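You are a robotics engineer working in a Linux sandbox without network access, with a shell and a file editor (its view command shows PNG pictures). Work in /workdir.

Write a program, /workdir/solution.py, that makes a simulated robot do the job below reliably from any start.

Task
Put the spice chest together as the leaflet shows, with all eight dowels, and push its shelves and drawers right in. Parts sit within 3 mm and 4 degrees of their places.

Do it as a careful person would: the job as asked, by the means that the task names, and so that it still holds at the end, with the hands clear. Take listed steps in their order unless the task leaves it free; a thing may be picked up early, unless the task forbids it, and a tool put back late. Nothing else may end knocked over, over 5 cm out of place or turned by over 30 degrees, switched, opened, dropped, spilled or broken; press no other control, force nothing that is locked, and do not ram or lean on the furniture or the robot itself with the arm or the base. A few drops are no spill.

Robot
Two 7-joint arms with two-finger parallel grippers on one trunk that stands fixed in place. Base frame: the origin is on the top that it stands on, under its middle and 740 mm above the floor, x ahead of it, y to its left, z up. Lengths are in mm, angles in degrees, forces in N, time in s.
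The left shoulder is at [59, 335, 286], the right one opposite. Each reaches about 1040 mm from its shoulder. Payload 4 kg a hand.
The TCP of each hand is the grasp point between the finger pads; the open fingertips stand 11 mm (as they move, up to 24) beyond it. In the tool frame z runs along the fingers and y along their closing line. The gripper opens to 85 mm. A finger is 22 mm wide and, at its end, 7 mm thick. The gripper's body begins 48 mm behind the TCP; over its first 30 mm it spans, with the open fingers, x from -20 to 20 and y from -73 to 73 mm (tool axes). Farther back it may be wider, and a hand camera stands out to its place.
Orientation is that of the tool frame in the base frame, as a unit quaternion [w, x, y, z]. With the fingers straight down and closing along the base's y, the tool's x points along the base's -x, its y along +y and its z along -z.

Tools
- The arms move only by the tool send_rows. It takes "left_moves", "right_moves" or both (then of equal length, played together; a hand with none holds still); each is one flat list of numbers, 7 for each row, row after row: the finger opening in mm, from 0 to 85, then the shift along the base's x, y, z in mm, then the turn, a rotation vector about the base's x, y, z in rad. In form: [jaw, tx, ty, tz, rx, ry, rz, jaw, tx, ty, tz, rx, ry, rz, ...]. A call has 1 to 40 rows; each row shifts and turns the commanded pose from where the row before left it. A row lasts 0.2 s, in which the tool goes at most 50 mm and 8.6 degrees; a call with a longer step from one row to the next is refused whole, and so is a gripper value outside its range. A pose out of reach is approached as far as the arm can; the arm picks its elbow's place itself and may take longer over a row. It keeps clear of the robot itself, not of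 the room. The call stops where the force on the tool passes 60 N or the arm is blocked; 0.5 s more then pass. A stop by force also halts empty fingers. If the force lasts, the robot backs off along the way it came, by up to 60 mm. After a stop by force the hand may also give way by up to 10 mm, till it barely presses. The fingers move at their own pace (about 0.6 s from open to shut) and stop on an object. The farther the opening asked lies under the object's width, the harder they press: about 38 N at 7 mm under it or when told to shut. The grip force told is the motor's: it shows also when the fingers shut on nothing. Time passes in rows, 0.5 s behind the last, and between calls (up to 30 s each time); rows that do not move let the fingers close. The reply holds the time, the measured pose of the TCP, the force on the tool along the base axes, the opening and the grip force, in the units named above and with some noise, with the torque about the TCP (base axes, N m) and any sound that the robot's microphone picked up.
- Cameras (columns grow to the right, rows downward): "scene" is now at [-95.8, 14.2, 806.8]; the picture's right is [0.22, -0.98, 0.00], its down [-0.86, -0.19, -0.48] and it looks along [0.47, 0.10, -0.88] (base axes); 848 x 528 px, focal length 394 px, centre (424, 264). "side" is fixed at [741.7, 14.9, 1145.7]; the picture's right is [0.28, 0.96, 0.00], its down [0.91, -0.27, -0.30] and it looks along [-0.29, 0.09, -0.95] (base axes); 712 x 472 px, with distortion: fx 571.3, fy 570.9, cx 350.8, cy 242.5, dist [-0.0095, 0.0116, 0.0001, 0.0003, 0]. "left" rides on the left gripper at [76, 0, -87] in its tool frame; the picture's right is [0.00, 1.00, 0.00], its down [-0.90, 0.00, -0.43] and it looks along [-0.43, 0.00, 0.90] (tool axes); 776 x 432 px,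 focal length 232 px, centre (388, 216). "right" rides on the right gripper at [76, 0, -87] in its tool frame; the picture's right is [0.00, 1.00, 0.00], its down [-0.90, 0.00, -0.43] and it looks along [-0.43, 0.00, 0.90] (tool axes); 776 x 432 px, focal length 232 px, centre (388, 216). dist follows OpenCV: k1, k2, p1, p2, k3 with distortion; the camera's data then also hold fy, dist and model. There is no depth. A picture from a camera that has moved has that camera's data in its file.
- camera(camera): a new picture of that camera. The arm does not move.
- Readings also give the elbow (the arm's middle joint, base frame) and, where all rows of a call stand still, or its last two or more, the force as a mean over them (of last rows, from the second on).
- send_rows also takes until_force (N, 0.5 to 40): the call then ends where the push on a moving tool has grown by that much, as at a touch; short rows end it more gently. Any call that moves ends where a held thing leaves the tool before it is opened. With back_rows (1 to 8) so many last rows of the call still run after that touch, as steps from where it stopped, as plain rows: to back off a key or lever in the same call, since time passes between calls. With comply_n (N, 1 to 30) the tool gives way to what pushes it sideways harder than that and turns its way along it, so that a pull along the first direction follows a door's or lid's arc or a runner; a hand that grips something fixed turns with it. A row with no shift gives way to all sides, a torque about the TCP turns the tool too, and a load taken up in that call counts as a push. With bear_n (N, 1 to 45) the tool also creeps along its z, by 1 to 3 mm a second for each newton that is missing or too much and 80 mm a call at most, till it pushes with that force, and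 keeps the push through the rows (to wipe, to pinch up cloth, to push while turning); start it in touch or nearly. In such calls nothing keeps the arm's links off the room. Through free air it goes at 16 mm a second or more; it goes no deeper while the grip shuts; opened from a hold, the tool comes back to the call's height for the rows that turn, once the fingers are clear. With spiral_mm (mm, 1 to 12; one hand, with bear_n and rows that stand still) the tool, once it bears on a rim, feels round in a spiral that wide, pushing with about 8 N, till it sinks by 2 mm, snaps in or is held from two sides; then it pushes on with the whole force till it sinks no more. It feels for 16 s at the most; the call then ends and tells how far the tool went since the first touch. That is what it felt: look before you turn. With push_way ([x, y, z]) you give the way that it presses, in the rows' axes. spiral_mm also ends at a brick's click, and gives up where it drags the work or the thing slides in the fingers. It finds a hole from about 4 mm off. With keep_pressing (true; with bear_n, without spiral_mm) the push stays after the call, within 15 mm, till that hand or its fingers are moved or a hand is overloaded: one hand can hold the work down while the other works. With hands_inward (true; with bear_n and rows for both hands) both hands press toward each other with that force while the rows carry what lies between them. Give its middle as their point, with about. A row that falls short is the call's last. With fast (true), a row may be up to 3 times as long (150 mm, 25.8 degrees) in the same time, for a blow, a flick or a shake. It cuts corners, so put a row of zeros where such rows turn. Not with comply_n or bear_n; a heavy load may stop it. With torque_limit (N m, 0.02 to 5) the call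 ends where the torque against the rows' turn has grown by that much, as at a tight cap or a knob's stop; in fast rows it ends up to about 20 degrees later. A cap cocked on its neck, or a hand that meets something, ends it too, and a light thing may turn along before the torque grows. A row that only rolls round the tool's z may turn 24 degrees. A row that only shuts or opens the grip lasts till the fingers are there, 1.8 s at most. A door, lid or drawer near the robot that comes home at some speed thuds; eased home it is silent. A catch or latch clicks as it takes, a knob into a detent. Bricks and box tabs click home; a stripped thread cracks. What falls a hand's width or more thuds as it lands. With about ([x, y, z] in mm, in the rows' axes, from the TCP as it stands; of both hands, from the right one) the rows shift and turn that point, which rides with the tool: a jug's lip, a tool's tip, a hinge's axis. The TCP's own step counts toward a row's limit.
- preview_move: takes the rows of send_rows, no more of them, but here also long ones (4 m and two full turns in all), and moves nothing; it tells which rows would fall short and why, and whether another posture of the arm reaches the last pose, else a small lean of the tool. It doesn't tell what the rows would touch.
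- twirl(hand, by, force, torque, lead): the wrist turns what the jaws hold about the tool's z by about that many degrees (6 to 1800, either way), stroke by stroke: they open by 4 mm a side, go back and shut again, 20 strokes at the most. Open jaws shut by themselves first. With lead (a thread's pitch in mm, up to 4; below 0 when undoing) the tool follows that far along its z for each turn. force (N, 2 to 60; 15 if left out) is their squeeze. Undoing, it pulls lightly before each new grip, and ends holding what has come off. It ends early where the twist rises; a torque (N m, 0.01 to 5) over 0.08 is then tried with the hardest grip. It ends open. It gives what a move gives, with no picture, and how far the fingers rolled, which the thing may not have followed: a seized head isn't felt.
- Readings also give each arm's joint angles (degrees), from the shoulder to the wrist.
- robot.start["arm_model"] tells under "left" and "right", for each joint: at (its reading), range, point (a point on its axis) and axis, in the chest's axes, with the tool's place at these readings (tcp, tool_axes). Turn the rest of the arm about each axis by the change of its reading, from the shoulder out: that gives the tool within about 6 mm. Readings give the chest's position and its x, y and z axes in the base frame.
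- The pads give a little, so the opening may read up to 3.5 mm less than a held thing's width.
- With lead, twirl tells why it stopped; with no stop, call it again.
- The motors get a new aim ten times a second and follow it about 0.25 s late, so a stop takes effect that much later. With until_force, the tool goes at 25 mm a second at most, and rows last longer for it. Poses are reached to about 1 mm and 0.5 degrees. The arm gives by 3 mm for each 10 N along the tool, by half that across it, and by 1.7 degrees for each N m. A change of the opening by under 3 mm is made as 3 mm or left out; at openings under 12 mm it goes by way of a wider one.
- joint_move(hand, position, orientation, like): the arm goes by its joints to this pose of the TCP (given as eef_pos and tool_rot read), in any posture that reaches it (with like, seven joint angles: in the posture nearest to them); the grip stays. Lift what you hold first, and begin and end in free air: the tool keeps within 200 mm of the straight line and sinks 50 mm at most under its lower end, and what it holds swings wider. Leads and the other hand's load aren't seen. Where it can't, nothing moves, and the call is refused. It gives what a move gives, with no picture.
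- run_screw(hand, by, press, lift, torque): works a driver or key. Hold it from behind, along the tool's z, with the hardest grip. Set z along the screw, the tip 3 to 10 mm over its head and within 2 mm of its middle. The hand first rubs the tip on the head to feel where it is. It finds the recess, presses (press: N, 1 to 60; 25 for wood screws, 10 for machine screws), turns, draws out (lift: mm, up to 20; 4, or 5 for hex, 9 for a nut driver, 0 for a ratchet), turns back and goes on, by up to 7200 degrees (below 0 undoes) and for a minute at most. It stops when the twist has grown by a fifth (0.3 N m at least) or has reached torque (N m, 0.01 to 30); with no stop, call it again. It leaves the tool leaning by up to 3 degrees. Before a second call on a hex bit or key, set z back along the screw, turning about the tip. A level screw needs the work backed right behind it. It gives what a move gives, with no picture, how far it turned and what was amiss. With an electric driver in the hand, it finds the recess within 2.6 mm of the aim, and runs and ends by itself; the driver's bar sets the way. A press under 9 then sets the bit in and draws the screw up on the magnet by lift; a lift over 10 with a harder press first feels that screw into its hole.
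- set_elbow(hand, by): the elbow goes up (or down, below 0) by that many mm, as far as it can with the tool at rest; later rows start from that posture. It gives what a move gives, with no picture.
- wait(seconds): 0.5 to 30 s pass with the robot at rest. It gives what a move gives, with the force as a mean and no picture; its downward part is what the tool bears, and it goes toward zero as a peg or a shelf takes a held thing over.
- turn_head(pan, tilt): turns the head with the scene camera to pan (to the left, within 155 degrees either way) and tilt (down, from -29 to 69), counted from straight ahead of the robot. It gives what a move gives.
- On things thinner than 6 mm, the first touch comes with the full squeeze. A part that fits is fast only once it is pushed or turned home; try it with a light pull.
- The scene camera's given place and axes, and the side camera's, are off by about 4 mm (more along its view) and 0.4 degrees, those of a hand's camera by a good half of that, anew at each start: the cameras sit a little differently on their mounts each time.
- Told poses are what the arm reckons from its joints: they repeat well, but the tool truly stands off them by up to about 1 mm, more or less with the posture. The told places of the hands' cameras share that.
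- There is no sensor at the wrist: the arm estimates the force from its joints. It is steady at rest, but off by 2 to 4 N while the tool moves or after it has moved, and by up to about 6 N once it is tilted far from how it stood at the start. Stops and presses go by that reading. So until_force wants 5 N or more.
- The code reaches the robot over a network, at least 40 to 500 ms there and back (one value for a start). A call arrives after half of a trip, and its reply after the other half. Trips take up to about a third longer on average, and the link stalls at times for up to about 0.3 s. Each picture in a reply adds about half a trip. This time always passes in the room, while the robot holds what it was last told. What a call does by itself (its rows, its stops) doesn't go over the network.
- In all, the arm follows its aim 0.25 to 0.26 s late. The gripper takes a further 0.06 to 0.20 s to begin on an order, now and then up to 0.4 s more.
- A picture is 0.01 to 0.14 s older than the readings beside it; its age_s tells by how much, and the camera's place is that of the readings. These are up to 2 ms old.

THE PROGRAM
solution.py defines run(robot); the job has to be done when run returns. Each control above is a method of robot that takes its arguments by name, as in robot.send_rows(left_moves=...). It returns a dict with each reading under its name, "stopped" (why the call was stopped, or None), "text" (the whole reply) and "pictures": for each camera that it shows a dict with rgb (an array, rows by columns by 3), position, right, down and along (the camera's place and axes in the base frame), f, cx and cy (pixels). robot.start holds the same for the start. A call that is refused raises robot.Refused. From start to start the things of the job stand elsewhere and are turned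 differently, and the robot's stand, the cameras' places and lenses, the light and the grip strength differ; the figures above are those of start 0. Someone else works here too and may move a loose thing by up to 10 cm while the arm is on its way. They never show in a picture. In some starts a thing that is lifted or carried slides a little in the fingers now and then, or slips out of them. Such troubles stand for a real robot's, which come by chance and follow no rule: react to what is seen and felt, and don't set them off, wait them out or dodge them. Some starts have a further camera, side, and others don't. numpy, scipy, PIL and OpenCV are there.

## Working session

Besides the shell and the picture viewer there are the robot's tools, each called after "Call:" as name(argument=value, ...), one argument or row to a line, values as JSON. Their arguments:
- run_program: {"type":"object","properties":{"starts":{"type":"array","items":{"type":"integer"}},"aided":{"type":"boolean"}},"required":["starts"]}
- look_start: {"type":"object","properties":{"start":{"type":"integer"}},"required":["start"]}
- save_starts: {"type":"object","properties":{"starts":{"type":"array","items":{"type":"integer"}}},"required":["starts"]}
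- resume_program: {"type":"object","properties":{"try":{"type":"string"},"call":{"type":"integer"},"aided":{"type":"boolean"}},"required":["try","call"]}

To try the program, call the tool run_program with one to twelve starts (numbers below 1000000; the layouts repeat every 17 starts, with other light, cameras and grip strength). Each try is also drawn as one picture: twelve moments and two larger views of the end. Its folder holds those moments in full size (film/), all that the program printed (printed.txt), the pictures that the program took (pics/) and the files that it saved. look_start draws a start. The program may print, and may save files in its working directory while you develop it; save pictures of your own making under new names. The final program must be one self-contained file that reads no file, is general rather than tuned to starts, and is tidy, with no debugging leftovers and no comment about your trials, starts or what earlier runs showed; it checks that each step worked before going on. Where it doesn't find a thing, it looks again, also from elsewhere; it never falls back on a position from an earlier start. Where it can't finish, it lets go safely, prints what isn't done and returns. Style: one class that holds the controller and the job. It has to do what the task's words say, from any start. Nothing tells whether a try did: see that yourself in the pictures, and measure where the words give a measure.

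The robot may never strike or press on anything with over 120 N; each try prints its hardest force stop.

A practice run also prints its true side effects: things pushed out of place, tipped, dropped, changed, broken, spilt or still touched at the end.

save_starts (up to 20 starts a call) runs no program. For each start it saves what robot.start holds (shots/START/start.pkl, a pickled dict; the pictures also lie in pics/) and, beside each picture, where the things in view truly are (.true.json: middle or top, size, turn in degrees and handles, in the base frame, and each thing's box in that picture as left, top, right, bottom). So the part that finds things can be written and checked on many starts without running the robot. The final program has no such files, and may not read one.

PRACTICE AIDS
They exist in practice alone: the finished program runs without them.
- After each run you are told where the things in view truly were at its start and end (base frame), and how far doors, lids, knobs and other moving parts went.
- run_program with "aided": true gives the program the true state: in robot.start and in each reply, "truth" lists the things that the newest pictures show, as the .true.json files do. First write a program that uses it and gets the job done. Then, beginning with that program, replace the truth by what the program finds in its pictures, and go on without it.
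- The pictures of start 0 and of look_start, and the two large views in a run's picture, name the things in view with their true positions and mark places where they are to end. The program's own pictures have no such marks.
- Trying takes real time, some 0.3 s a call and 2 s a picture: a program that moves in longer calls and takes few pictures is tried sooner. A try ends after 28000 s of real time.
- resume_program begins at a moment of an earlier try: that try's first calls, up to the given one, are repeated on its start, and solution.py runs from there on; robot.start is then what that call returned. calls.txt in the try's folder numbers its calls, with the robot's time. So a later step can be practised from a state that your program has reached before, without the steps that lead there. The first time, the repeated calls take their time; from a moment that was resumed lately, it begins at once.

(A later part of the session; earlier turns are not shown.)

```bash
cd /workdir && cat src/70_run.py && awk -F@ '$1>=195 && $1<=260' runs/044_start104/log.txt | cut -c1-200
```

```text
    # ------------------------------------------------------------------ the job

    def either_end(self, name, path, grips):
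        """Tells whether a hand can take a lying dowel along a path, with one end or the other first."""
        for _ in range(2):
            if np.isfinite(self.choose(name, path, grips)[0]):
                return True
            self.where[name] = self.where[name] @ shift(z=35) @ turn('y', 180)
        return False

    def stock(self):
        """The dowels that stand in the block, from the outermost on the table inward."""
        outside = self.chart([self.table])
        return sorted((name for name in self.riders('block') if name != 'block'),
                      key=lambda name: -outside(self.where[name][:3, 3]))

    def take_dowel(self, path):
        """Takes a dowel, one that has fallen as soon as a hand can get at it; returns the hand."""
        grips = HANDLING['dowel']['lying']
        loose = [name for name, group in self.group.items() if self.kind(name) == 'dowel' and group == name]
        for name in loose:
            if self.holder(name) or self.upright(name) and np.isfinite(self.choose(name, path)[0]):
                return self.take(name, path)
            if self.either_end(name, path, grips) or self.fetch(name, path, grips):
                return self.take(name, path, grips)
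        if not self.stock():
            for name in loose[:1]:
                self.astray.add(name)
                self.sweep(name)
            raise Unfinished('no dowel is left that a hand can get at')
        return self.take(self.stock()[0], path)

    def peg(self, host, hole):
        """Sets a dowel into a hole and presses it home."""
        mouth = self.where[host] @ shift(*hole)
        name = next((name for name in self.riders('plinth') if self.kind(name) == 'dowel'
                     and np.linalg.norm((self.where[name] - mouth)[:3, 3]) < 30), None)
        if not name:
            path = self.descent(host, hole)
            hand = self.take_dowel(path)
            name = self.held[hand][0]
            self.bring(hand, path)
            self.plug(hand, host, hole)
        home = self.where[host] @ shift(*hole) @ shift(z=-DEPTHS[self.kind(host)])
        self.press_down(name, inverse(self.where['plinth']) @ home)

    def prepare(self, name):
        """Where a part would be hard to take to its place, moves it to a better spot, or another out of the way."""
        def hardship():
            return self.choose(name, self.path(name))[0]

        def fetched():
            return name in GROUPS and self.fetch(name, self.path(name), HANDLING[self.kind(name)]['grips'])

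        cost = hardship()
        if cost > (20 if name in GROUPS else 30) and not fetched():
            self.clear_away(hardship, cost, name)

    def mount_part(self, name):
        """Takes a side, the back, a shelf, the top or a drawer to its place."""
        kind = self.kind(name)
        if self.group[name] != 'plinth':
            if not self.holder(name):
                self.prepare(name)
            hand = self.take(name, self.path(name))
            self.bring(hand, self.path(name))
            if kind != 'top':
                self.watch(hand, self.path(name)[-1])
            self.mark(name + ' brought')
            if kind in SLIDING:
                self.slide_in(hand)
            else:
                self.set_down(hand, 35 - DEPTHS['plinth' if kind == 'side' else 'side'])
                for dowel in self.riders('plinth'):
                    if self.kind(dowel) == 'dowel' and (kind == 'top' or np.linalg.norm(
                            (self.where[dowel] - self.where[name])[:2, 3]) < 50):
                        del self.where[dowel], self.group[dowel]
            self.release(hand, 'plinth')
            if kind == 'back':
                self.refine(name, self.track(hand), (0.5, 0.5, 4, 0, 0.5, 0), RISES)
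        self.say('   offset', self.offset(name))
        if kind in ('shelf', 'drawer'):
            self.push_home(name)
        elif self.offset(name)[2] > 1.5 or kind == 'top':
            self.press_down(name, PLACES[name])
        self.where[name] = self.where['plinth'] @ PLACES[name]
        self.fitted.add(name)
        self.show(kind, 'plinth')

    def mount_drawer(self):
        """Puts in the drawer that is easiest to get at."""
        rest = [name for name in DRAWERS if name not in self.fitted]
        begun = [name for name in rest if self.holder(name) or self.group[name] == 'plinth']
        self.mount_part(min(begun or rest, key=lambda name: self.choose(name, self.path(name))[0]))

    def inspect(self):
        """Looks at the chest's front once more and pushes in again what has come out."""
        cost, hand, _, posture = self.choose_push(DRAWERS[1], 66)
        if not np.isfinite(cost):
            raise Unfinished('neither hand can look at the front of the chest')
        self.travel(hand, posture)
        views = self.track(hand)
        for name in [name for name in (*DRAWERS, *SHELVES) if self.protrusion(name, views)[0] > 2]:
            self.mount_part(name)

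    def steps(self):
        """The job in the leaflet's order: for each step what it is called, its method and its arguments."""
        def dowels(host):
            return [(f'dowel {k} of the {host}', self.peg, host, hole)
                    for k, hole in enumerate(HOLES[self.kind(host)], 1)]

        def parts(*names):
            return [(f'the {name}', self.mount_part, name) for name in names]

        return [('finding the parts', self.survey),
                *[(f'checking the {hand} camera', self.calibrate, hand) for hand in HANDS],
                *dowels('plinth'), ('making room before the plinth', self.position),
                *parts(*SIDES, 'back', *SHELVES),
                *dowels('side left'), *dowels('side right'), *parts('top'),
                *[(f'the {count} drawer', self.mount_drawer) for count in ('first', 'second', 'third')],
                ('checking the shelves and the drawers', self.inspect)]

    def persist(self, step, *arguments, tries=8):
        """Does a step; after a mishap it finds out how things stand and tries again."""
        self.shunned = {hand: [] for hand in HANDS}
        for left in range(tries - 1, -1, -1):
            try:
                self.review()
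                for name in sorted(self.astray, key=lambda name: (name not in GROUPS, name)):
                    self.find_again(name)
                    self.astray.remove(name)
                return step(*arguments)
            except (Unfinished, self.robot.Refused) as mishap:
                self.say('MISHAP', mishap)
                self.mark(f'mishap {self.n}')
                self.aim = {hand: self.tool(hand) for hand in HANDS}
                if not left:
                    raise Unfinished(str(mishap)) from mishap

    def withdraw(self):
        """Puts down what is still held and takes both hands clear."""
        for hand in filter(self.held.get, HANDS):
            try:
                self.put_back(hand)
            except (Unfinished, self.robot.Refused):
                if self.held[hand]:
                    self.go(hand, shift(z=-self.tool(hand)[2, 3]) @ self.aim[hand], step=10, until_force=8)
                    self.held[hand] = None
                    self.grip(hand, 50)
        for hand in HANDS:
            try:
                self.travel(hand, self.rest(hand))
            except (Unfinished, self.robot.Refused):
                self.go(hand, self.tool(hand) @ shift(z=-60), step=15, until_force=10)

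    def run(self):
        steps = self.steps()
        try:
            while steps:
                self.persist(*steps[0][1:])
                steps.pop(0)
            print('The spice chest is put together.')
        except Unfinished as mishap:
            print(f'Stopped: {mishap}. Not done: {", ".join(step[0] for step in steps)}.')
        self.withdraw()


def run(robot):
    SpiceChest(robot).run()
204@309       4.9/2 5.2/9 5.4/14 7.3/17 9.0/19 14.0/20 14.1/26 14.2/31 14.2/37 14.3/44 13.6/3 side [-0.5  0.3] [-1. -1.]
204@309    stands out -0.4315267037748729
205@310 MARK dowel 4 of the plinth
206@310 sites [inf 23. 26. inf inf inf 25. inf inf inf 36. 43. inf inf inf 28. inf 24. inf inf inf 22. inf inf inf 27. inf inf 18.]
206@310 drag right cost 3.7 25 25 [-100.  110.    0.   -0.   -0. -165.]
209@344    sight plinth right 0.81 92 [ 0.19 -0.01  0.33  0.08]
209@344    register scene 0.94 231 [ 0.1  -0.45  0.91 -0.01  0.01  0.01]
212@361 LOST send_rows None [('left', array([370., 418., 380.])), ('right', array([375.,  81.,  50.]))] []
212@361 MISHAP the plinth has slipped out of the fingers
212@361 MARK mishap 212
213@361    seek ['siderack'] [1.72 1.4  1.05 0.95]
213@361    review siderack 0.26 418 merit 1.73
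213@361    MOVED siderack [-45.75  -1.93   0.     0.     0.     6.25]
223@380    sight plinth right 0.03 456 [ 2.9   2.09 -0.01  0.54]
223@380    seek ['plinth'] [0.53]
243@411    sight plinth right 0.05 1872 [-1.35 -0.31  0.23  0.95]
243@411    seek ['plinth'] [1.09]
252@438    sight siderack right 0.31 834 [-25.1  -17.84  -0.     5.76]
252@438    seek ['siderack'] [1.75 1.32 1.04 0.97]
252@438 sites [inf 26. inf inf inf 22. inf 18. 22. inf inf 24. 21. inf 17. 19. 19. 18.]
252@438 drag right cost 0.7 14 14 [-60. 110.   0.  -0.  -0.  -0.]
256@472    sight plinth right 0.71 200 [-0.51  0.14 -0.08 -0.04]
256@472    register scene 0.68 152 [-0.05  0.26 -0.36 -0.02  0.    0.01]
259@488    dragged [-1.03 -0.92  1.   -0.33 -0.08  0.21] [-0.3 -4.1  3.1] 68.9
```

```bash
cd /workdir && awk -F@ '$1>=260 && $1<=400' runs/044_start104/log.txt | cut -c1-200 | head -80; ls runs/044_start104 runs/044_start104/film; sed -n 205,215p runs/044_start104/calls.txt | cut -c1-300
```

```text
263@491    sight plinth right 0.69 195 [ 2.92 -4.51 -0.64 -1.78]
263@491    sight plinth scene 0.82 137 [-0.23 -0.47  0.02 -0.03]
263@491    sight plinth right 0.69 195 [-0.    0.   -0.64 -0.  ]
263@491    register scene 0.82 139 [-0.25 -0.05  0.25 -0.   -0.01 -0.  ]
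263@491 MARK making room before the plinth
264@491 take side left right cost 3.4 16
266@496    sight side left right 0.93 353 [-0.71  0.57 -0.6  -0.12]
266@496    refine side left 1.00 124 [-0.19 -0.03 -0.03 -0.    0.06  0.08]
268@499    sight side left right 0.89 310 [-0.11 -0.04 -0.42  0.01]
268@499    refine side left 0.99 124 [-0.07  0.03  0.07  0.06  0.01  0.03]
275@511 watch left 19.2 [ 40.  55.  90. 330.] 0.7941454766568884
277@515    register watcher 0.64 158 [ 0.67  0.08 -0.58  0.01 -0.    0.01]
277@515 MARK side left brought
278@515    HELD off side left [-0.7 -0.2 -0.4] yaw 0 tilt 1
280@515    sight plinth right 0.87 145 [-0.04 -0.41 -0.52 -0.06]
280@515    register scene 0.82 126 [ 0.12  0.17 -0.01 -0.01  0.   -0.  ]
280@515    register watcher 0.66 158 [ 0.4  -0.12 -0.17 -0.   -0.02  0.01]
280@515    grip q 0.84 270 [ 0.5   0.   -1.44  0.   -0.47 -0.  ]
285@521    HELD off side left [-0.4 -0.8  1.1] yaw 0 tilt 1
287@521    sight plinth right 0.85 143 [-0.15  0.24 -0.59 -0.03]
287@521    register scene 0.84 91 [-0.13 -0.1   0.06 -0.   -0.   -0.  ]
287@521    register watcher 0.72 158 [ 0.08  0.22  0.06 -0.02 -0.02  0.01]
287@521    grip q 0.80 268 [-0.34  0.    0.3  -0.    0.22 -0.  ]
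296@531       3.4/5 3.4/11 3.5/15 3.6/21 3.4/0 side [-0.3 -0.7] [-1. -0.]
297@531    HELD off side left [-0.1 -0.3  0.7] yaw 0 tilt 0
299@531    sight plinth right 0.83 143 [-0.13  0.06 -0.57  0.  ]
299@531    register scene 0.92 78 [-0.1   0.06  0.01 -0.01 -0.   -0.  ]
299@531    register watcher 0.64 114 [ 0.27  0.18 -0.09 -0.01 -0.01  0.01]
299@531    grip q 0.66 268 [ 0.39  0.   -0.37  0.   -0.12  0.  ]
299@531    seat [-0.79  0.66 19.84  0.57 -0.02 -0.32]
301@533    HELD off side left [-0.4 -0.4  1. ] yaw 0 tilt 1
303@533    sight plinth right 0.78 144 [-0.14  0.12 -0.28 -0.03]
303@533    register scene 0.90 87 [-0.07 -0.08  0.01 -0.    0.    0.  ]
303@533    register watcher 0.69 139 [ 0.15  0.15  0.22 -0.02 -0.02  0.02]
303@533    grip q 0.65 267 [-0.92 -0.    0.39 -0.    0.01  0.  ]
309@540       3.5/3 3.6/7 3.9/12 4.0/17 3.7/-3 side [ 0.6 -1.1] [ 2. -1.]
310@540    HELD off side left [ 0.8 -0.6  0.3] yaw 0 tilt 1
312@540    sight plinth right 0.85 144 [ 0.41 -0.1  -0.51  0.04]
312@540    register scene 0.93 75 [-0.02 -0.19  0.05  0.    0.    0.  ]
312@540    register watcher 0.66 115 [ 0.03 -0.04 -0.61  0.   -0.02  0.  ]
312@540    grip q 0.78 269 [ 0.5   0.   -0.41  0.   -0.09  0.  ]
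312@540    seat [-1.14  1.96 19.71  0.11  0.17 -0.23]
314@543    HELD off side left [-0.8 -0.8 -0.1] yaw 0 tilt 1
316@543    sight plinth right 0.88 144 [-0.07 -0.11 -0.48 -0.06]
316@543    register scene 0.91 83 [-0.02  0.    0.   -0.01  0.01  0.01]
316@543    register watcher 0.68 144 [ 0.12 -0.02  0.07 -0.01 -0.02  0.01]
316@543    grip q 0.84 271 [-0.06  0.   -0.22  0.    0.05  0.  ]
325@552       3.1/6 3.3/9 3.4/16 3.4/21 3.3/1 side [-0.1 -0.8] [-0.  0.]
326@552    HELD off side left [-0.8 -0.2  1.1] yaw 0 tilt 0
328@552    sight plinth right 0.83 144 [-0.12  0.09 -0.61  0.04]
328@552    register scene 0.93 81 [ 0.08  0.05  0.07 -0.01  0.01  0.  ]
328@552    register watcher 0.65 113 [ 0.12  0.17  0.06 -0.01 -0.01  0.  ]
328@552    grip q 0.57 261 [ 0.15  0.   -0.12 -0.   -0.34 -0.  ]
328@552    seat [-0.08 -1.1  19.89  0.43 -0.17  0.24]
330@555    HELD off side left [-0.7  0.7  1.4] yaw 0 tilt 0
332@555    sight plinth right 0.86 145 [ 0.17 -0.1  -0.44  0.06]
332@555    register scene 0.90 89 [ 0.   -0.19  0.12  0.    0.    0.  ]
332@555    register watcher 0.68 131 [ 0.02 -0.13 -0.15  0.01 -0.01 -0.  ]
332@555    grip q 0.61 267 [ 0.11  0.    0.52 -0.   -0.04  0.  ]
338@563       3.5/3 3.6/9 3.7/13 3.8/18 3.5/0 side [ 0.4 -0.9] [1. 1.]
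339@563    HELD off side left [-0.3 -0.8  0.8] yaw 0 tilt 1
341@563    sight plinth right 0.77 144 [-0.24  0.01 -0.5  -0.17]
341@563    register scene 0.92 81 [-0.04  0.07  0.09 -0.01  0.    0.  ]
341@563    register watcher 0.66 112 [ 0.49  0.58 -0.23 -0.01 -0.01 -0.  ]
341@563    grip q 0.71 270 [ 0.03  0.    0.08  0.    0.2  -0.  ]
341@563    seat [ 0.72 -0.16 19.45 -0.07  0.2   0.16]
343@565    HELD off side left [-0.3 -0.5  0.1] yaw 0 tilt 1
345@565    sight plinth right 0.80 144 [-0.04  0.22 -0.44 -0.01]
345@565    register scene 0.91 88 [-0.25 -0.01  0.05 -0.01 -0.    0.01]
345@565    register watcher 0.65 118 [ 0.24  0.35 -0.23 -0.01 -0.01  0.  ]
345@565    grip q 0.69 270 [-0.31  0.    0.27  0.    0.07  0.  ]
352@573       4.4/2 4.4/9 4.4/16 4.4/19 4.3/1 side [ 0.  -0.5] [-3.  2.]
353@573    HELD off side left [-0.8 -0.2  0.2] yaw 0 tilt 0
355@573    sight plinth right 0.82 143 [ 0.25 -0.   -0.41  0.1 ]
355@573    register scene 0.97 75 [-0.05 -0.18  0.01  0.    0.    0.01]
355@573    register watcher 0.65 115 [ 0.13  0.11 -0.36  0.01 -0.01 -0.01]
355@573    grip q 0.60 268 [ 0.07 -0.   -0.55  0.   -0.09 -0.  ]
355@573    seat [-1.76  0.43 19.22  0.29 -0.05 -0.39]
356@575 MISHAP the side left does not go onto its dowels
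356@575 MARK mishap 356
runs/044_start104:
calls.txt
dump.pkl
film
film.png
log.txt
more.pkl
pics
printed.txt
solution.py

runs/044_start104/film:
00_0s.png
01_556s.png
02_695s.png
03_805s.png
04_849s.png
05_900s.png
06_936s.png
07_958s.png
08_977s.png
09_1016s.png
10_1035s.png
11_1078s.png
205 310.2 s send_rows
206 310.4 s camera
207 344.0 s joint_move
208 344.2 s camera
209 344.6 s camera
210 346.5 s send_rows
211 352.2 s send_rows
212 360.9 s send_rows
213 361.1 s camera
214 361.9 s camera
215 363.1 s send_rows
```

```bash
cd /workdir && cat src/30_move.py
```

```text
    # ------------------------------------------------------------------ planning

    def load(self, name, grip):
        """A held thing as small balls in the tool frame; grip is the tool's pose in its frame."""
        points = [lattice(*(np.linspace(low, high, int((high - low) / 28) + 2) for low, high in box))
                  for box in np.reshape(BOXES[self.kind(name)], (-1, 3, 2))]
        points = carry(inverse(grip), np.concatenate(points))
        return np.c_[points, np.zeros(len(points))]

    def gap(self, balls, skip=(), table=True):
        """For each set of balls, the least distance to the table and the things; the pads need less of it."""
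        flat = balls.reshape(-1, 4).astype(np.float32)
        least = np.minimum(flat[:, 2] - flat[:, 3], 60) if table else np.full(len(flat), 60, np.float32)
        for pose, half in self.solids([name for name in self.where if name not in skip]):
            extent = np.abs(pose[:3, :3]) @ half + 60
            near = np.flatnonzero(flat[:, 2] - flat[:, 3] < pose[2, 3] + extent[2])
            near = near[(np.abs(flat[near, :2] - pose[:2, 3]) < extent[:2] + flat[near, 3:]).all(1)]
            beyond = np.abs((flat[near, :3] - pose[:3, 3]) @ pose[:3, :3]) - half
            distance = np.linalg.norm(np.maximum(beyond, 0), axis=1) + np.minimum(beyond.max(1), 0)
            least[near] = np.minimum(least[near], distance - flat[near, 3])
        least[flat[:, 3] == PAD] *= 4
        return least.reshape(balls.shape[:-1]).min(-1)

    def room(self, hand, postures, jaw, skip=(), load=None, other=None):
        """The free room round the arm, and round what it carries, in each posture."""
        extra = self.hand_balls(jaw) if load is None else np.r_[self.hand_balls(jaw), load]
        balls = self.balls(hand, postures, extra)
        least = self.gap(balls, skip)
        mate = HANDS[hand == 'left']
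        other = self.body(mate) if other is None else other
        outer = balls[:, 12:] if load is not None else balls[:, 12:][:, balls[0, 12:, 3] > 20]
        mine, theirs = ((each[:, 3] > 20) | (np.arange(len(each)) % 6 == 0) for each in (balls[0], other))
        for own, rest, spare in ((balls[:, mine], other[theirs], 25), (outer, self.column(hand), 15)):
            for ball in rest:
                least = np.minimum(least, (np.linalg.norm(own[..., :3] - ball[:3], axis=2) - own[..., 3]).min(1)
                                   - ball[3] - spare)
        return least

    def margin(self, hand, postures):
        limits = self.arms[hand]['range']
        return np.minimum(postures - limits[:, 0], limits[:, 1] - postures).min(-1)

    def rate(self, hand, routes, jaw, skip=(), start=None, other=None):
        """The cost of the best way to run each route of tool poses, and the posture to enter it in."""
        routes = np.array(routes)
        ways = lattice(range(len(routes)), (0, 20, -20, 40, -40, 65, -65), (1, -1))
        which = ways[:, 0].astype(int)
        posture, miss = self.postures(hand, routes[which, -1], ways[:, 1], ways[:, 2])
        path = [posture]
        for k in range(routes.shape[1] - 2, -1, -1):
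            posture, off = self.follow(hand, posture, routes[which, k])
            path.insert(0, posture)
            miss = np.maximum(miss, off)
        path = np.stack(path, 1)
        margin = self.margin(hand, path).min(1)
        start = np.broadcast_to(self.joints(hand) if start is None else start, (len(routes), 7))[which]
        cost = (np.abs(path[:, 0] - start).max(1) / 30 + np.abs(ways[:, 1]) / 12 + np.maximum(15 - margin, 0) / 2
                + 3 * (ways[:, 2] < 0) + 3 * (path[:, 0, 5] * start[:, 5] < 0)
                + np.maximum(40 - path[..., 3].min(1), 0) / 3 + np.maximum(25 - np.abs(path[..., 5]).min(1), 0) / 5)
        cost += sum(10 * (np.abs(path[:, 0] - each).max(1) < 30) for each in self.shunned[hand])
        cost[(miss > 0.5) | (margin < 4) | (path[..., 3].min(1) < 14)] = np.inf
        alive = np.flatnonzero(np.isfinite(cost))
        if len(alive):
            if other is None:
                mate = HANDS[hand == 'left']
                other = np.r_[self.column(mate), self.balls(mate, self.rest(mate)[None], self.hand_balls(85))[0]]
            room = self.room(hand, path[alive].reshape(-1, 7), jaw, skip, other=other)
            room = room.reshape(len(alive), -1).min(1)
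            cost[alive] += np.where(room < 0, np.inf, np.maximum(14 - room, 0) ** 2 / 8)
        best = cost.reshape(len(routes), -1).argmin(1) + np.arange(len(routes)) * (len(ways) // len(routes))
        return cost[best], path[best, 0]

    def perch(self, hand, bearing, radius, tilt=0):
        """A posture high over the table, with the camera on the far side."""
        pose = (shift(*self.arms[hand]['shoulder'][:2]) @ turn('z', bearing) @ shift(radius, 0, 380)
                @ turn('y', -tilt) @ turn('z', 180) @ DOWN)
        return self.postures(hand, pose[None], np.zeros(1), np.ones(1))[0][0]

    def rest(self, hand):
        return self.perch(hand, 15 if hand == 'left' else -15, 320)

    def exits(self, hand, posture, skip, load):
        """The postures, 40 mm apart, on the best straight way up and out from one, and the room in each."""
        pose = self.chain(hand, posture[None])[0][0]
        inward = unit((self.arms[hand]['shoulder'] - pose[:3, 3]) * (1, 1, 0))
        options = []
        for rank, aside in enumerate((0 * inward, 0.5 * inward, -pose[:3, 2], -0.5 * inward, 1.5 * inward)):
            step, stack = 40 * unit(aside - SINK), [posture]
            while len(stack) < 9:
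                (ahead,), (miss,) = self.follow(hand, stack[-1][None], (shift(*step * len(stack)) @ pose)[None])
                if miss > 0.5 or self.margin(hand, ahead) < 4 or ahead[3] < 18:
                    break
                stack.append(ahead)
            room = self.room(hand, np.array(stack), self.jaw[hand], skip, load)
            count = np.argmax(np.r_[room, -99] < min(room[0], 10) - 3)
            options.append((min(room[:count].max(), 50) + min(count, 6) * step[2] / 8 - 4 * rank, stack[:count], room))
            if options[-1][0] > 75:
                break
        return max(options, key=lambda option: option[0])[1:]

    def way(self, hand, goal):
        """The postures of a free way to a goal; the tool goes straight to the first and from the last."""
        skip, load = (), None
        if self.held[hand]:
            skip = self.riders(self.held[hand][0])
            load = np.concatenate([self.load(each, inverse(self.where[each]) @ self.tool(hand)) for each in skip])
        (outs, out_room), (ins, in_room) = (self.exits(hand, each, skip, load) for each in (self.joints(hand), goal))
        options = []
        for (up, first), (down, last) in itertools.product(enumerate(outs), enumerate(ins)):
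            middle, needed = (first + last) / 2, np.clip(min(out_room[up], in_room[down]) - 2, 12, 25)
            arch = np.array([0, -1, 0, 0, 0, 0.5 * np.sign(middle[5]), 0])
            detours = [[], [middle + 20 * arch], [middle + 40 * arch]]
            if up == len(outs) - 1 and down == len(ins) - 1:
                detours += [[middle + 25 * arch + each] for each in self.chance.normal(0, 30, (150, 7))]
            for detour in detours:
                stops = [first, *detour, last]
                effort = (np.abs(np.diff(stops, axis=0)).max(1).sum() / 20 + (up + down) / 5
                          + 0.6 * (bool(up) + bool(down)) + sum(np.abs(each - middle).sum() for each in detour) / 8)
                options.append((effort, needed, stops))
        fallback = 0, None
        for _, needed, stops in sorted(options, key=lambda option: option[0]):
            path = np.concatenate([np.linspace(a, b, int(np.abs(b - a).max() / 3) + 4)
                                   for a, b in itertools.pairwise(stops)])
            if (self.margin(hand, path).min() < min(3, self.margin(hand, stops[0]))
                    or path[:, 3].min() < min(18, *path[[0, -1], 3])):
                continue
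            room = self.room(hand, path, self.jaw[hand], skip, load).min()
            if room >= needed:
                return stops
            if room > fallback[0] + 1:
                fallback = room, stops
        if fallback[1] is None:
            raise Unfinished(f'the {hand} arm finds no free way')
        self.say('   tight way', fallback[0])
        return fallback[1]

    # ------------------------------------------------------------------ moving

    def riders(self, name):
        """The things that move with this one."""
        return [each for each, group in self.group.items() if group == self.group[name]]

    def put(self, name, pose):
        """Notes a thing's new pose, and that of all that moves with it."""
        motion = pose @ inverse(self.where[name])
        for each in self.riders(name):
            self.where[each] = motion @ self.where[each]

    def call(self, control, **arguments):
        """Works a control and keeps track of what is held; tells whether it ran to its end."""
        self.state = getattr(self.robot, control)(**arguments)
        for hand in filter(self.held.get, HANDS):
            name, grip = self.held[hand]
            self.put(name, self.tool(hand) @ inverse(grip))
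            if self.state[hand + '_opening'] < self.width(name, grip) - 4:
                self.held[hand] = None
                self.astray.add(name)
                raise Unfinished(f'the {name} has slipped out of the fingers')
        return not self.state['stopped'] and 'out of reach' not in self.state['text']

    def go(self, hand, *goals, jaw=None, step=45, pause=0, **options):
        """Takes the tool straight from pose to pose; tells whether nothing stopped it."""
        if jaw is not None:
            self.jaw[hand] = float(jaw)
        moves = [np.zeros(6)]
        for start, goal in itertools.pairwise((self.aim[hand], *goals, *goals[-1:] * pause)):
            move = change(start, goal)
            count = int(np.ceil(max(np.linalg.norm(move[:3]) / step, np.linalg.norm(move[3:]) / 8, 0.5)))
            moves += [move / count] * count
        # Rows are read to 0.1 mm; rounding their sums keeps the errors of many short rows from adding up.
        sums = np.cumsum(moves, axis=0)
        rows = np.diff(np.c_[sums[:, :3].round(1), np.radians(sums[:, 3:]).round(4)], axis=0)
        rows = np.insert(rows, 0, self.jaw[hand], axis=1)
        for first in range(0, len(rows), 40):
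            if not self.call('send_rows', **{hand + '_moves': rows[first:first + 40].ravel().tolist()}, **options):
                self.aim[hand] = self.tool(hand)
                return False
        self.aim[hand] = goals[-1]
        return True

    def glide(self, hand, *goals, **options):
        """A move through free air, which has to arrive."""
        if not self.go(hand, *goals, **options):
            raise Unfinished(f'the {hand} hand was stopped: {self.state["stopped"] or "out of reach"}')

    def grip(self, hand, jaw):
        self.go(hand, self.aim[hand], jaw=jaw)
        return self.state[hand + '_opening']

    def swing(self, hand, goal, splits=4):
        """Takes the arm to a posture along a straight line in its joints."""
        start = self.joints(hand)
        path = self.chain(hand, np.linspace(start, goal, 9))[0]
        places = path[:, :3, 3]
        direct = (np.linalg.norm(places - np.linspace(places[0], places[-1], 9), axis=1).max() < 130
                  and places[:, 2].min() > places[[0, -1], 2].min() - 30)
        x, y, z, w = Rotation.from_matrix(path[-1, :3, :3]).as_quat().tolist()
        try:
            arrived = direct and self.call('joint_move', hand=hand, position=places[-1].tolist(),
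                                           orientation=[w, x, y, z], like=goal.tolist())
        except self.robot.Refused:
            self.say('REFUSED', start, goal)
            if np.abs(goal - start).max() < 30:
                return self.glide(hand, *path[1:])
            direct = arrived = False
        if splits and not direct:
            self.swing(hand, (start + goal) / 2, splits - 1)
            return self.swing(hand, goal, splits - 1)
        self.aim[hand] = path[-1] if arrived else self.tool(hand)
        if not arrived:
            raise Unfinished(f'the {hand} arm was stopped: {self.state["stopped"] or "no way"}')

    def move(self, hand, goal):
        """Takes the arm to a posture, round everything known; one that it cannot reach is shunned afterwards."""
        pose = self.chain(hand, goal[None])[0][0]
        if self.apart(self.tool(hand), pose) < 4:
            return
        try:
            stops = self.way(hand, goal)
            if np.any(stops[0] != self.joints(hand)):
                self.glide(hand, self.chain(hand, stops[0][None])[0][0])
            for stop in stops[1:]:
                self.swing(hand, stop)
            if np.any(stops[-1] != goal):
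                self.glide(hand, pose)
        except Unfinished:
            if not self.astray:
                self.shunned[hand].append(goal)
            raise

    def travel(self, hand, goal):
        """The same, with the other arm out of the way."""
        mate, self.watcher = HANDS[hand == 'left'], None
        self.move(mate, self.rest(mate))
        self.move(hand, goal)

    def settle(self, hand, goal, within=0.4, tries=4):
        """Brings the tool to a pose as closely as it will go, across its own axis above all."""
        wanted = goal
        for attempt in range(tries):
            self.glide(hand, wanted, step=25)
            miss = change(self.tool(hand), goal)
            across = np.linalg.norm(miss[:3] @ goal[:3, :2])
            if across < within + 0.05 * attempt and abs(miss[:3] @ goal[:3, 2]) < 1 and np.abs(miss[3:]).max() < 0.3:
                break
            wanted = changed(wanted, miss * 0.6)
        return changed(wanted, miss * 0.5) @ inverse(goal)

    def give(self, hand, direction):
        """How the tool's aim runs ahead of it for each newton that it pushes with."""
        motion = self.jacobian(*self.chain(hand, self.joints(hand)[None]))[0]
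        twist = motion.T @ (motion[:, :3] @ direction / STIFFNESS)
        return np.r_[1000 * twist[:3] + SAG * direction, np.degrees(twist[3:])]

    def press(self, hand, start, direction, touch, depth, limit, trim=np.eye(4)):
        """Pushes along a straight line from start, allowing for the arm's give, so that no side load builds up.

        It expects to meet resistance after touch mm, and ends at depth or at limit newtons.
        Returns how far the tool went; the push is taken off again.
        """
        give = self.give(hand, direction)
        spring = give[:3] @ direction
        skew = give / spring - np.r_[direction, 0, 0, 0]
        idle = self.force(hand) @ direction
        sent, lag, stiff, gone = touch, 0, 0.5, 0
        while True:
            step = np.clip((limit - lag / spring) * spring + 0.5, 1.5, 3.5)
            sent += step
            goal = changed(trim @ start, np.r_[direction * sent, 0, 0, 0] + skew * (lag + stiff * step))
            free = self.go(hand, goal, step=6)
            gone = (self.tool(hand) - start)[:3, 3] @ direction
            stiff = np.clip((sent - gone - lag) / step, 0, 1)
            lag = max(sent - gone, 0)
            if not free or gone >= depth or idle - self.force(hand) @ direction >= limit or lag > 1.6 * limit * spring:
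                break
        self.go(hand, shift(*direction * gone) @ trim @ start, step=8)
        return gone
```

```bash
cd /workdir && cat src/40_find.py; cat dev/vw.py
```

```text
    # ------------------------------------------------------------------ finding things

    def cluster(self, names):
        """These things' poses in a level frame under their middle, and that frame."""
        frame = shift(*np.mean([pose[:2, 3] for pose, _ in self.solids(names)], 0))
        return {name: inverse(frame) @ self.where[name] for name in names}, frame

    def grounded(self, name):
        """The same for a thing and all that moves with it, with the lowest of them put flat on the table."""
        members, frame = self.cluster(self.riders(name))
        lowest = min(corners[:, 2].min() for corners in self.corners(members))
        return {each: shift(z=-lowest) @ place for each, place in members.items()}, frame

    def sight(self, name, views, still=0.0):
        """Finds a standing thing, and all that moves with it, near where it was; tells how well it is borne out.

        That is 0 where too little of it is in sight. What is known of its place is kept if it seems to have moved
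        by less than still.
        """
        members, frame = self.grounded(name)
        pose, quality, count = self.match(members, frame, views, (5, 5, 1, 0, 0, 3), SHOVES)
        self.say('   sight', name, views[0]['source'], '%.2f %d' % (quality, count), change(frame, pose)[[0, 1, 2, 5]])
        if count < (40 if quality < 0.9 else 25):
            return 0.0
        if quality >= LIKELY and self.apart(frame, pose) >= still:
            self.put(name, pose @ members[name])
        return quality

    @staticmethod
    def apart(first, second):
        """By about how much the corners of a part differ between two poses."""
        return np.linalg.norm(change(first, second) * (1, 1, 1, 1.5, 1.5, 1.5))

    def refine(self, name, views, leeway, steps=np.zeros((1, 6)), points=0):
        """Fits one part by itself, in its own axes, and notes its pose if so many points of it are in sight."""
        pose, quality, count = self.match({name: shift()}, self.where[name], views, leeway, steps, 0.85)
        self.say('   refine', name, '%.2f %d' % (quality, count), change(shift(), inverse(self.where[name]) @ pose))
        if quality >= LIKELY and count >= points:
            self.where[name] = pose
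        return quality

    def track(self, hand):
        """Finds the chest in new pictures from a hand and from afar, and makes them agree; returns them."""
        own, others = self.snap(hand), [self.snap('scene')]
        if self.watcher:
            others.append(dict(self.snap(self.watcher), source='watcher'))
        if self.sight('plinth', [own]) < SURE:
            afar = self.sight('plinth', others, 1.5)
            near = self.sight('plinth', [own])
            if 0 < max(afar, near) < LIKELY:
                self.astray.add('plinth')
                raise Unfinished('the chest is not where it was')
            if near < LIKELY:
                return [own, *others]
        for view in others:
            self.register(view, self.riders('plinth'))
        return [own, *others]

    def register(self, view, names, leeway=(2, 2, 2, 0.1, 0.1, 0.1)):
        """Corrects a camera's seat so that its picture shows these things where they are known to be."""
        before = self.mount[view['source']]
        members = {name: self.where[name] for name in names}
        _, quality, count = self.fit(members, shift(), [view], np.zeros(6), (5, 3, 2, 2), leeway)
        self.say('   register', view['source'], '%.2f %d' % (quality, count), self.mount[view['source']] - before)
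        if quality < LIKELY or count < 60:
            self.mount[view['source']] = before

    def watch(self, hand, end):
        """Has the other hand look at the chest and the held part from the side, until the part is at end."""
        mate, name = HANDS[hand == 'left'], self.held[hand][0]
        middle = carry(self.where[name], np.reshape(BOXES[self.kind(name)][0], (3, 2)).mean(1))
        stations = lattice(range(0, 360, 20), (25, 40, 55), (0, 90, 180, 270), (330, 400, 480))
        poses = np.array([shift(*middle) @ turn('z', bearing) @ turn('y', tilt) @ self.above((0, 0, 0), roll, away, 0)
                          for bearing, tilt, roll, away in stations])
        arm, eyes = self.body(hand), self.spread(poses, CAMERA[None])

        def clearance(point, skip):
            lines = point + (eyes - point) * np.linspace(0.15, 1, 12)[:, None]
            return np.minimum(self.gap(np.concatenate([lines, np.ones_like(lines[..., :1])], 2), skip),
                              (np.linalg.norm(lines[:, :, None] - arm[:, :3], axis=3) - arm[:, 3]).min((1, 2)))

        free = np.minimum(clearance(middle, [name]),
                          clearance(carry(self.where['plinth'], (0, 0, 100)), [name, *self.riders('plinth')]) + 5)
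        facing = np.abs(unit(eyes[:, 0] - middle) @ self.tool(hand)[:3, 1])
        keep = np.flatnonzero((free > 20) & (facing > 0.45) & (poses[:, 0, 3] > WRIST * poses[:, 0, 2]))
        if len(keep) and len(self.shunned[mate]) < 2:
            swept = np.r_[arm, arm + (*(end - self.where[name])[:3, 3], 0)] + (0, 0, 0, 30)
            cost, postures = self.rate(mate, poses[keep, None], self.jaw[mate], other=swept)
            cost += 15 * (1 - facing[keep]) + stations[keep, 3] / 40 + np.maximum(50 - free[keep], 0) / 6
            self.say('watch', mate, '%.1f' % cost.min(), stations[keep[cost.argmin()]], facing[keep[cost.argmin()]])
            if cost.min() < 40:
                self.move(mate, postures[cost.argmin()])
                self.watcher, self.mount['watcher'] = mate, self.mount[mate]
                self.register(dict(self.snap(mate), source='watcher'), self.riders('plinth'))

    def look_over(self):
        """Pictures of the whole table from both hands, from other places than the last time."""
        views, turned = [], next(self.bearings)
        for hand, stations in (('left', ((-45, 280, 0), (-50, 520, 10), (-20, 520, 10), (10, 520, 10))),
                               ('right', ((-15, 320, 0), (-10, 520, 10), (25, 520, 10), (60, 520, 10), (55, 280, 0)))):
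            for bearing, *station in () if self.held[hand] else stations:
                self.travel(hand, self.perch(hand, bearing + turned, *station))
                views.append(self.snap(hand))
        return views

    def hover(self, point):
        """Pictures of a place from above, two from a free hand and one from the head."""
        views = [self.snap('scene')]
        for yaws in (range(0, 180, 30), range(180, 360, 30)):
            stations, options = lattice(yaws, (260, 330, 400), (0, 18, 36)), []
            routes = [[shift(*point[:2]) @ turn('z', yaw) @ turn('y', tilt) @ self.above((0, 0, 0), 0, away, away / 5)]
                      for yaw, away, tilt in stations]
            for hand in (hand for hand in HANDS if not self.held[hand]):
                cost, postures = self.rate(hand, routes, 85)
                cost += stations[:, 1] / 25 + stations[:, 2] / 10 + self.chance.uniform(0, 2, len(cost))
                options.append((cost.min(), hand, postures[cost.argmin()]))
            cost, hand, posture = min(options, key=lambda option: option[0])
            if np.isfinite(cost):
                self.travel(hand, posture)
                self.grip(hand, 85)
                views.insert(0, self.snap(hand))
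        return views

    def seek(self, members, views, *area):
        """The merit and the pose that best explain the pictures for things that stand together, clear of the rest."""
        others = self.chart([np.concatenate(self.corners([name])) for name in self.where if name not in members])
        fits = [(score, *self.fit(members, pose, views)) for pose, score in self.search(members, views, *area)
                if others(pose[:3, 3]) > 0]
        self.say('   seek', list(members)[:1], np.round([fit[0] + fit[2] for fit in fits], 2))
        if not fits:
            return 0.0, None
        score, pose, *_ = max(fits, key=lambda fit: fit[0] + fit[2] * (fit[3] >= 12))
        pose, quality, count = self.match(members, pose, views, (9, 9, 0, 0, 0, 5), SHOVES, LIKELY)
        return score + quality * (count >= 12), pose

    def survey(self):
        """Looks over the table and finds everything."""
        for hand in HANDS:
            self.glide(hand, shift(z=max(380 - self.tool(hand)[2, 3], 0)) @ self.aim[hand], jaw=85)
        self.where, self.group = dict(FIXED), {}
        views = self.look_over()
        for group, members in GROUPS.items():
            found = [self.seek(members, views)]
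            if found[0][0] < 1.25:          # the two cameras need not agree well before they are checked
                found += [self.seek(members, [view for view in views if view['source'] == hand]) for hand in HANDS]
            merit, pose = max(found, key=lambda each: each[0])
            if merit < 0.95:
                raise Unfinished(f'the {group} was not found')
            for name, place in members.items():
                self.where[name], self.group[name] = pose @ place, group
        self.table = np.concatenate(self.footprints(self.group))
        middle = np.mean([self.where[group][:3, 3] for group in GROUPS], 0)
        x, y, z = (middle - self.robot.start['pictures']['scene']['position']).tolist()
        self.call('turn_head', pan=math.degrees(math.atan2(y, x)), tilt=math.degrees(math.atan2(-z, math.hypot(x, y))))
        self.register(self.snap('scene'), self.group, (4, 4, 6, 0.4, 0.4, 0.4))

    def review(self):
        """Notes what a picture from the head shows to have been moved on the table."""
        groups = [group for group in GROUPS
                  if self.group.get(group) == group and not self.holder(group) and group not in self.astray]
        views = [self.snap('scene')] if groups else []
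        for group in groups:
            members, frame = self.grounded(group)
            _, quality, count = self.fit(members, frame, views, (5, 5, 0, 0, 0, 3), (3, 2))
            if count >= 60 and quality < (0.55 if group == 'stand' else 0.75) and all(self.pattern(members)):
                merit, pose = self.seek(members, views, frame[:2, 3], (125, 125))
                self.say('   review', group, '%.2f %d' % (quality, count), 'merit %.2f' % merit)
                if (merit >= 1 and self.apart(frame, pose) > 15
                        and self.fit(members, pose, views, spans=(2,))[1] > max(quality + 0.15, 0.8)):
                    self.say('   MOVED', group, change(frame, pose))
                    self.astray.add(group)

    def fallen(self, name, views, *area):
        """Looks for a dowel that lies or stands loose on the table or on something; returns the merit and its pose."""
        found, solids = [(0.0, None)], self.solids([each for each in self.where if each != name])
        for level, stance in itertools.product(LEVELS, (LYING, shift())):
            place = shift(z=level) @ stance
            for guess, score in self.search({name: place}, views, *area, count=12):
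                pose, quality, _ = self.fit({name: place}, guess, views)
                end = carry(pose @ place, [(0, 0, 30)])
                borne = abs(self.gap(np.array([[*carry(pose, (0, 0, level + 4)), 4]]), [name])) < 2
                tones = [self.tone(view, end)[0] for view in views
                         if view['source'] in HANDS and borne and self.in_sight(view, end, solids)[0]]
                if tones and np.median(tones) > -0.5 and quality > 0.55:
                    self.say('   fallen', level, end, '%.2f %.2f %d' % (score, quality, _), np.round(tones, 1))
                    found.append((score / 2 + quality, pose @ place))
        return max(found, key=lambda each: each[0])

    def back_in(self, name, views):
        """Tells whether a part has stayed in the rack or the hole that it was last in, and notes it."""
        holder, seat = self.origin[name]
        self.sight(holder, views)
        self.where[name] = self.where[holder] @ seat
        if self.kind(name) == 'dowel':
            found = (self.refine(name, views, (3, 3, 1.5, 2, 2, 2)) >= SURE
                     and self.tone(views[0], carry(self.where[name], [(0, 0, 35)]))[0] > -0.1)
        else:
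            found = self.refine(name, views, (3, 3, 1, 2, 2, 2), SHOVES[SHOVES[:, 5] == 0]) >= SURE
        if found:
            self.group[name] = self.group[holder]
        return found

    def find_again(self, name):
        """Finds a thing that has been moved or has slipped out of the fingers."""
        last = self.where[name][:3, 3]
        if name not in GROUPS:
            self.where[name] = self.where[self.origin[name][0]] @ self.origin[name][1]
        elif self.group[name] == name:
            self.put(name, shift(*last[:2]) @ turn('z', heading(self.where[name])))
        views = self.hover(last)
        for area, needed in (((last[:2], (170, 170)), 1.3), ((), 1)):
            views += [] if area else self.look_over()
            if self.sight(name, views) >= SURE if name in GROUPS else self.back_in(name, views):
                return
            if name in GROUPS:
                members = self.grounded(name)[0]
                merit, pose = self.seek(members, views, *area)
                if merit >= needed:
                    return self.put(name, pose @ members[name])
            elif self.kind(name) == 'dowel':
                merit, pose = self.fallen(name, views, *area)
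                if merit >= 0.97:
                    return self.put(name, pose)
        raise Unfinished(f'the {name} cannot be found where a hand could take it')

    @staticmethod
    def above(point, yaw, height, lead=25):
        """The tool's pose, fingers down, that has the camera so high over a point and lead mm past it."""
        return shift(*point) @ turn('z', yaw) @ DOWN @ shift(lead - CAMERA[0], 0, -CAMERA[2] - height)

    def calibrate(self, hand):
        """Finds how the hand's camera sits, from pictures of one thing taken with the wrist turned about."""
        plans = []
        for name in ('plinth', 'top', 'block', *DRAWERS):
            point = carry(self.where[name], (0, 0, 25))
            x, y, _ = point - self.arms[hand]['shoulder']
            stations = []
            for roll, height, aside in ((90, 290, 0), (90, 180, 0), (180, 200, 70), (180, 200, -70),
                                        (270, 180, 0), (270, 290, 0)):
                poses = [self.above(point, np.degrees(np.arctan2(y, x)) + roll, height + rise, 10) @ shift(y=aside)
                         for rise in (0, 40, 80, 120)]
                cost, postures = self.rate(hand, [[pose] for pose in poses], 85)
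                if np.isfinite(cost).any():
                    stations.append(postures[np.argmin(cost + 3 * np.arange(4))])
            plans.append((name, stations))
            if len(stations) == 6:
                break
        name, stations = max(plans, key=lambda plan: len(plan[1]))
        views = []
        for posture in stations:
            self.travel(hand, posture)
            views.append(self.snap(hand))
        members, frame = self.grounded(name)
        seen = [self.match(members, frame, [view], (9, 9, 0, 0, 0, 5), SHOVES, LIKELY)[0] for view in views]
        frame = changed(frame, np.mean([change(frame, pose) for pose in seen], 0))
        pose, quality, _ = self.fit(members, frame, views, (9, 9, 0, 0, 0, 5), (9, 5, 3, 2, 2),
                                    mount=(1.5, 1.5, 2.5, 0.2, 0.2, 0.2))
        self.say('cal', hand, name, len(views), '%.2f' % quality, self.mount[hand])
        if quality < (0.85 if name == 'plinth' else SURE):
            self.mount[hand] = np.zeros(6)
            self.astray.add(name)
            raise Unfinished(f'the {hand} camera does not show the {name} as it should')
        self.put(name, pose @ members[name])
"""vw.py run n [n...] : overlay of known things on the snaps with these call numbers (state after the snap = next snap's where if -a)"""
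import sys; sys.path.insert(0,'/workdir/dev')
from off import *
def load(run):
    d=pickle.load(open(f'/workdir/runs/{run}/dump.pkl','rb')); s=job(d['start']); s.say=print
    d['views']+=pickle.load(open(f'/workdir/runs/{run}/more.pkl','rb'))
    return d,s
def getv(d,s,n):
    v=dict([v for v in d['views'] if v['n']==n][0]); v['rgb']=cv2.imdecode(v['rgb'],1)
    s.where=dict(v['where']); s.group=dict(v['group']); h=v['hand']; s.mount[h]=v['mount'].copy(); s.held=dict(v.get('helds') or {**dict.fromkeys(HANDS),h:v['held']}); s.state=dict(s.state)
    for k,T in (v.get('tools') or {h:v['tool']}).items():
        x,y,z,w=Rotation.from_matrix(T[:3,:3]).as_quat(); s.state[k+'_eef_pos']=T[:3,3]; s.state[k+'_tool_rot']=[w,x,y,z]
    return mkview(s,h,v,v['q'],v['jaw']),v
if __name__=='__main__':
    d,s=load(sys.argv[1]); ims=[]
    for n in sys.argv[2:]:
        raw=n.endswith('r'); V,v=getv(d,s,int(n.rstrip('r')))
        names=s.riders('plinth')+[x[0] for x in s.held.values() if x]
        ims.append(overlay(s,V,{} if raw else {k:s.where[k] for k in names},2,not raw))
    cv2.imwrite('/tmp/m.png',np.vstack(ims))
```

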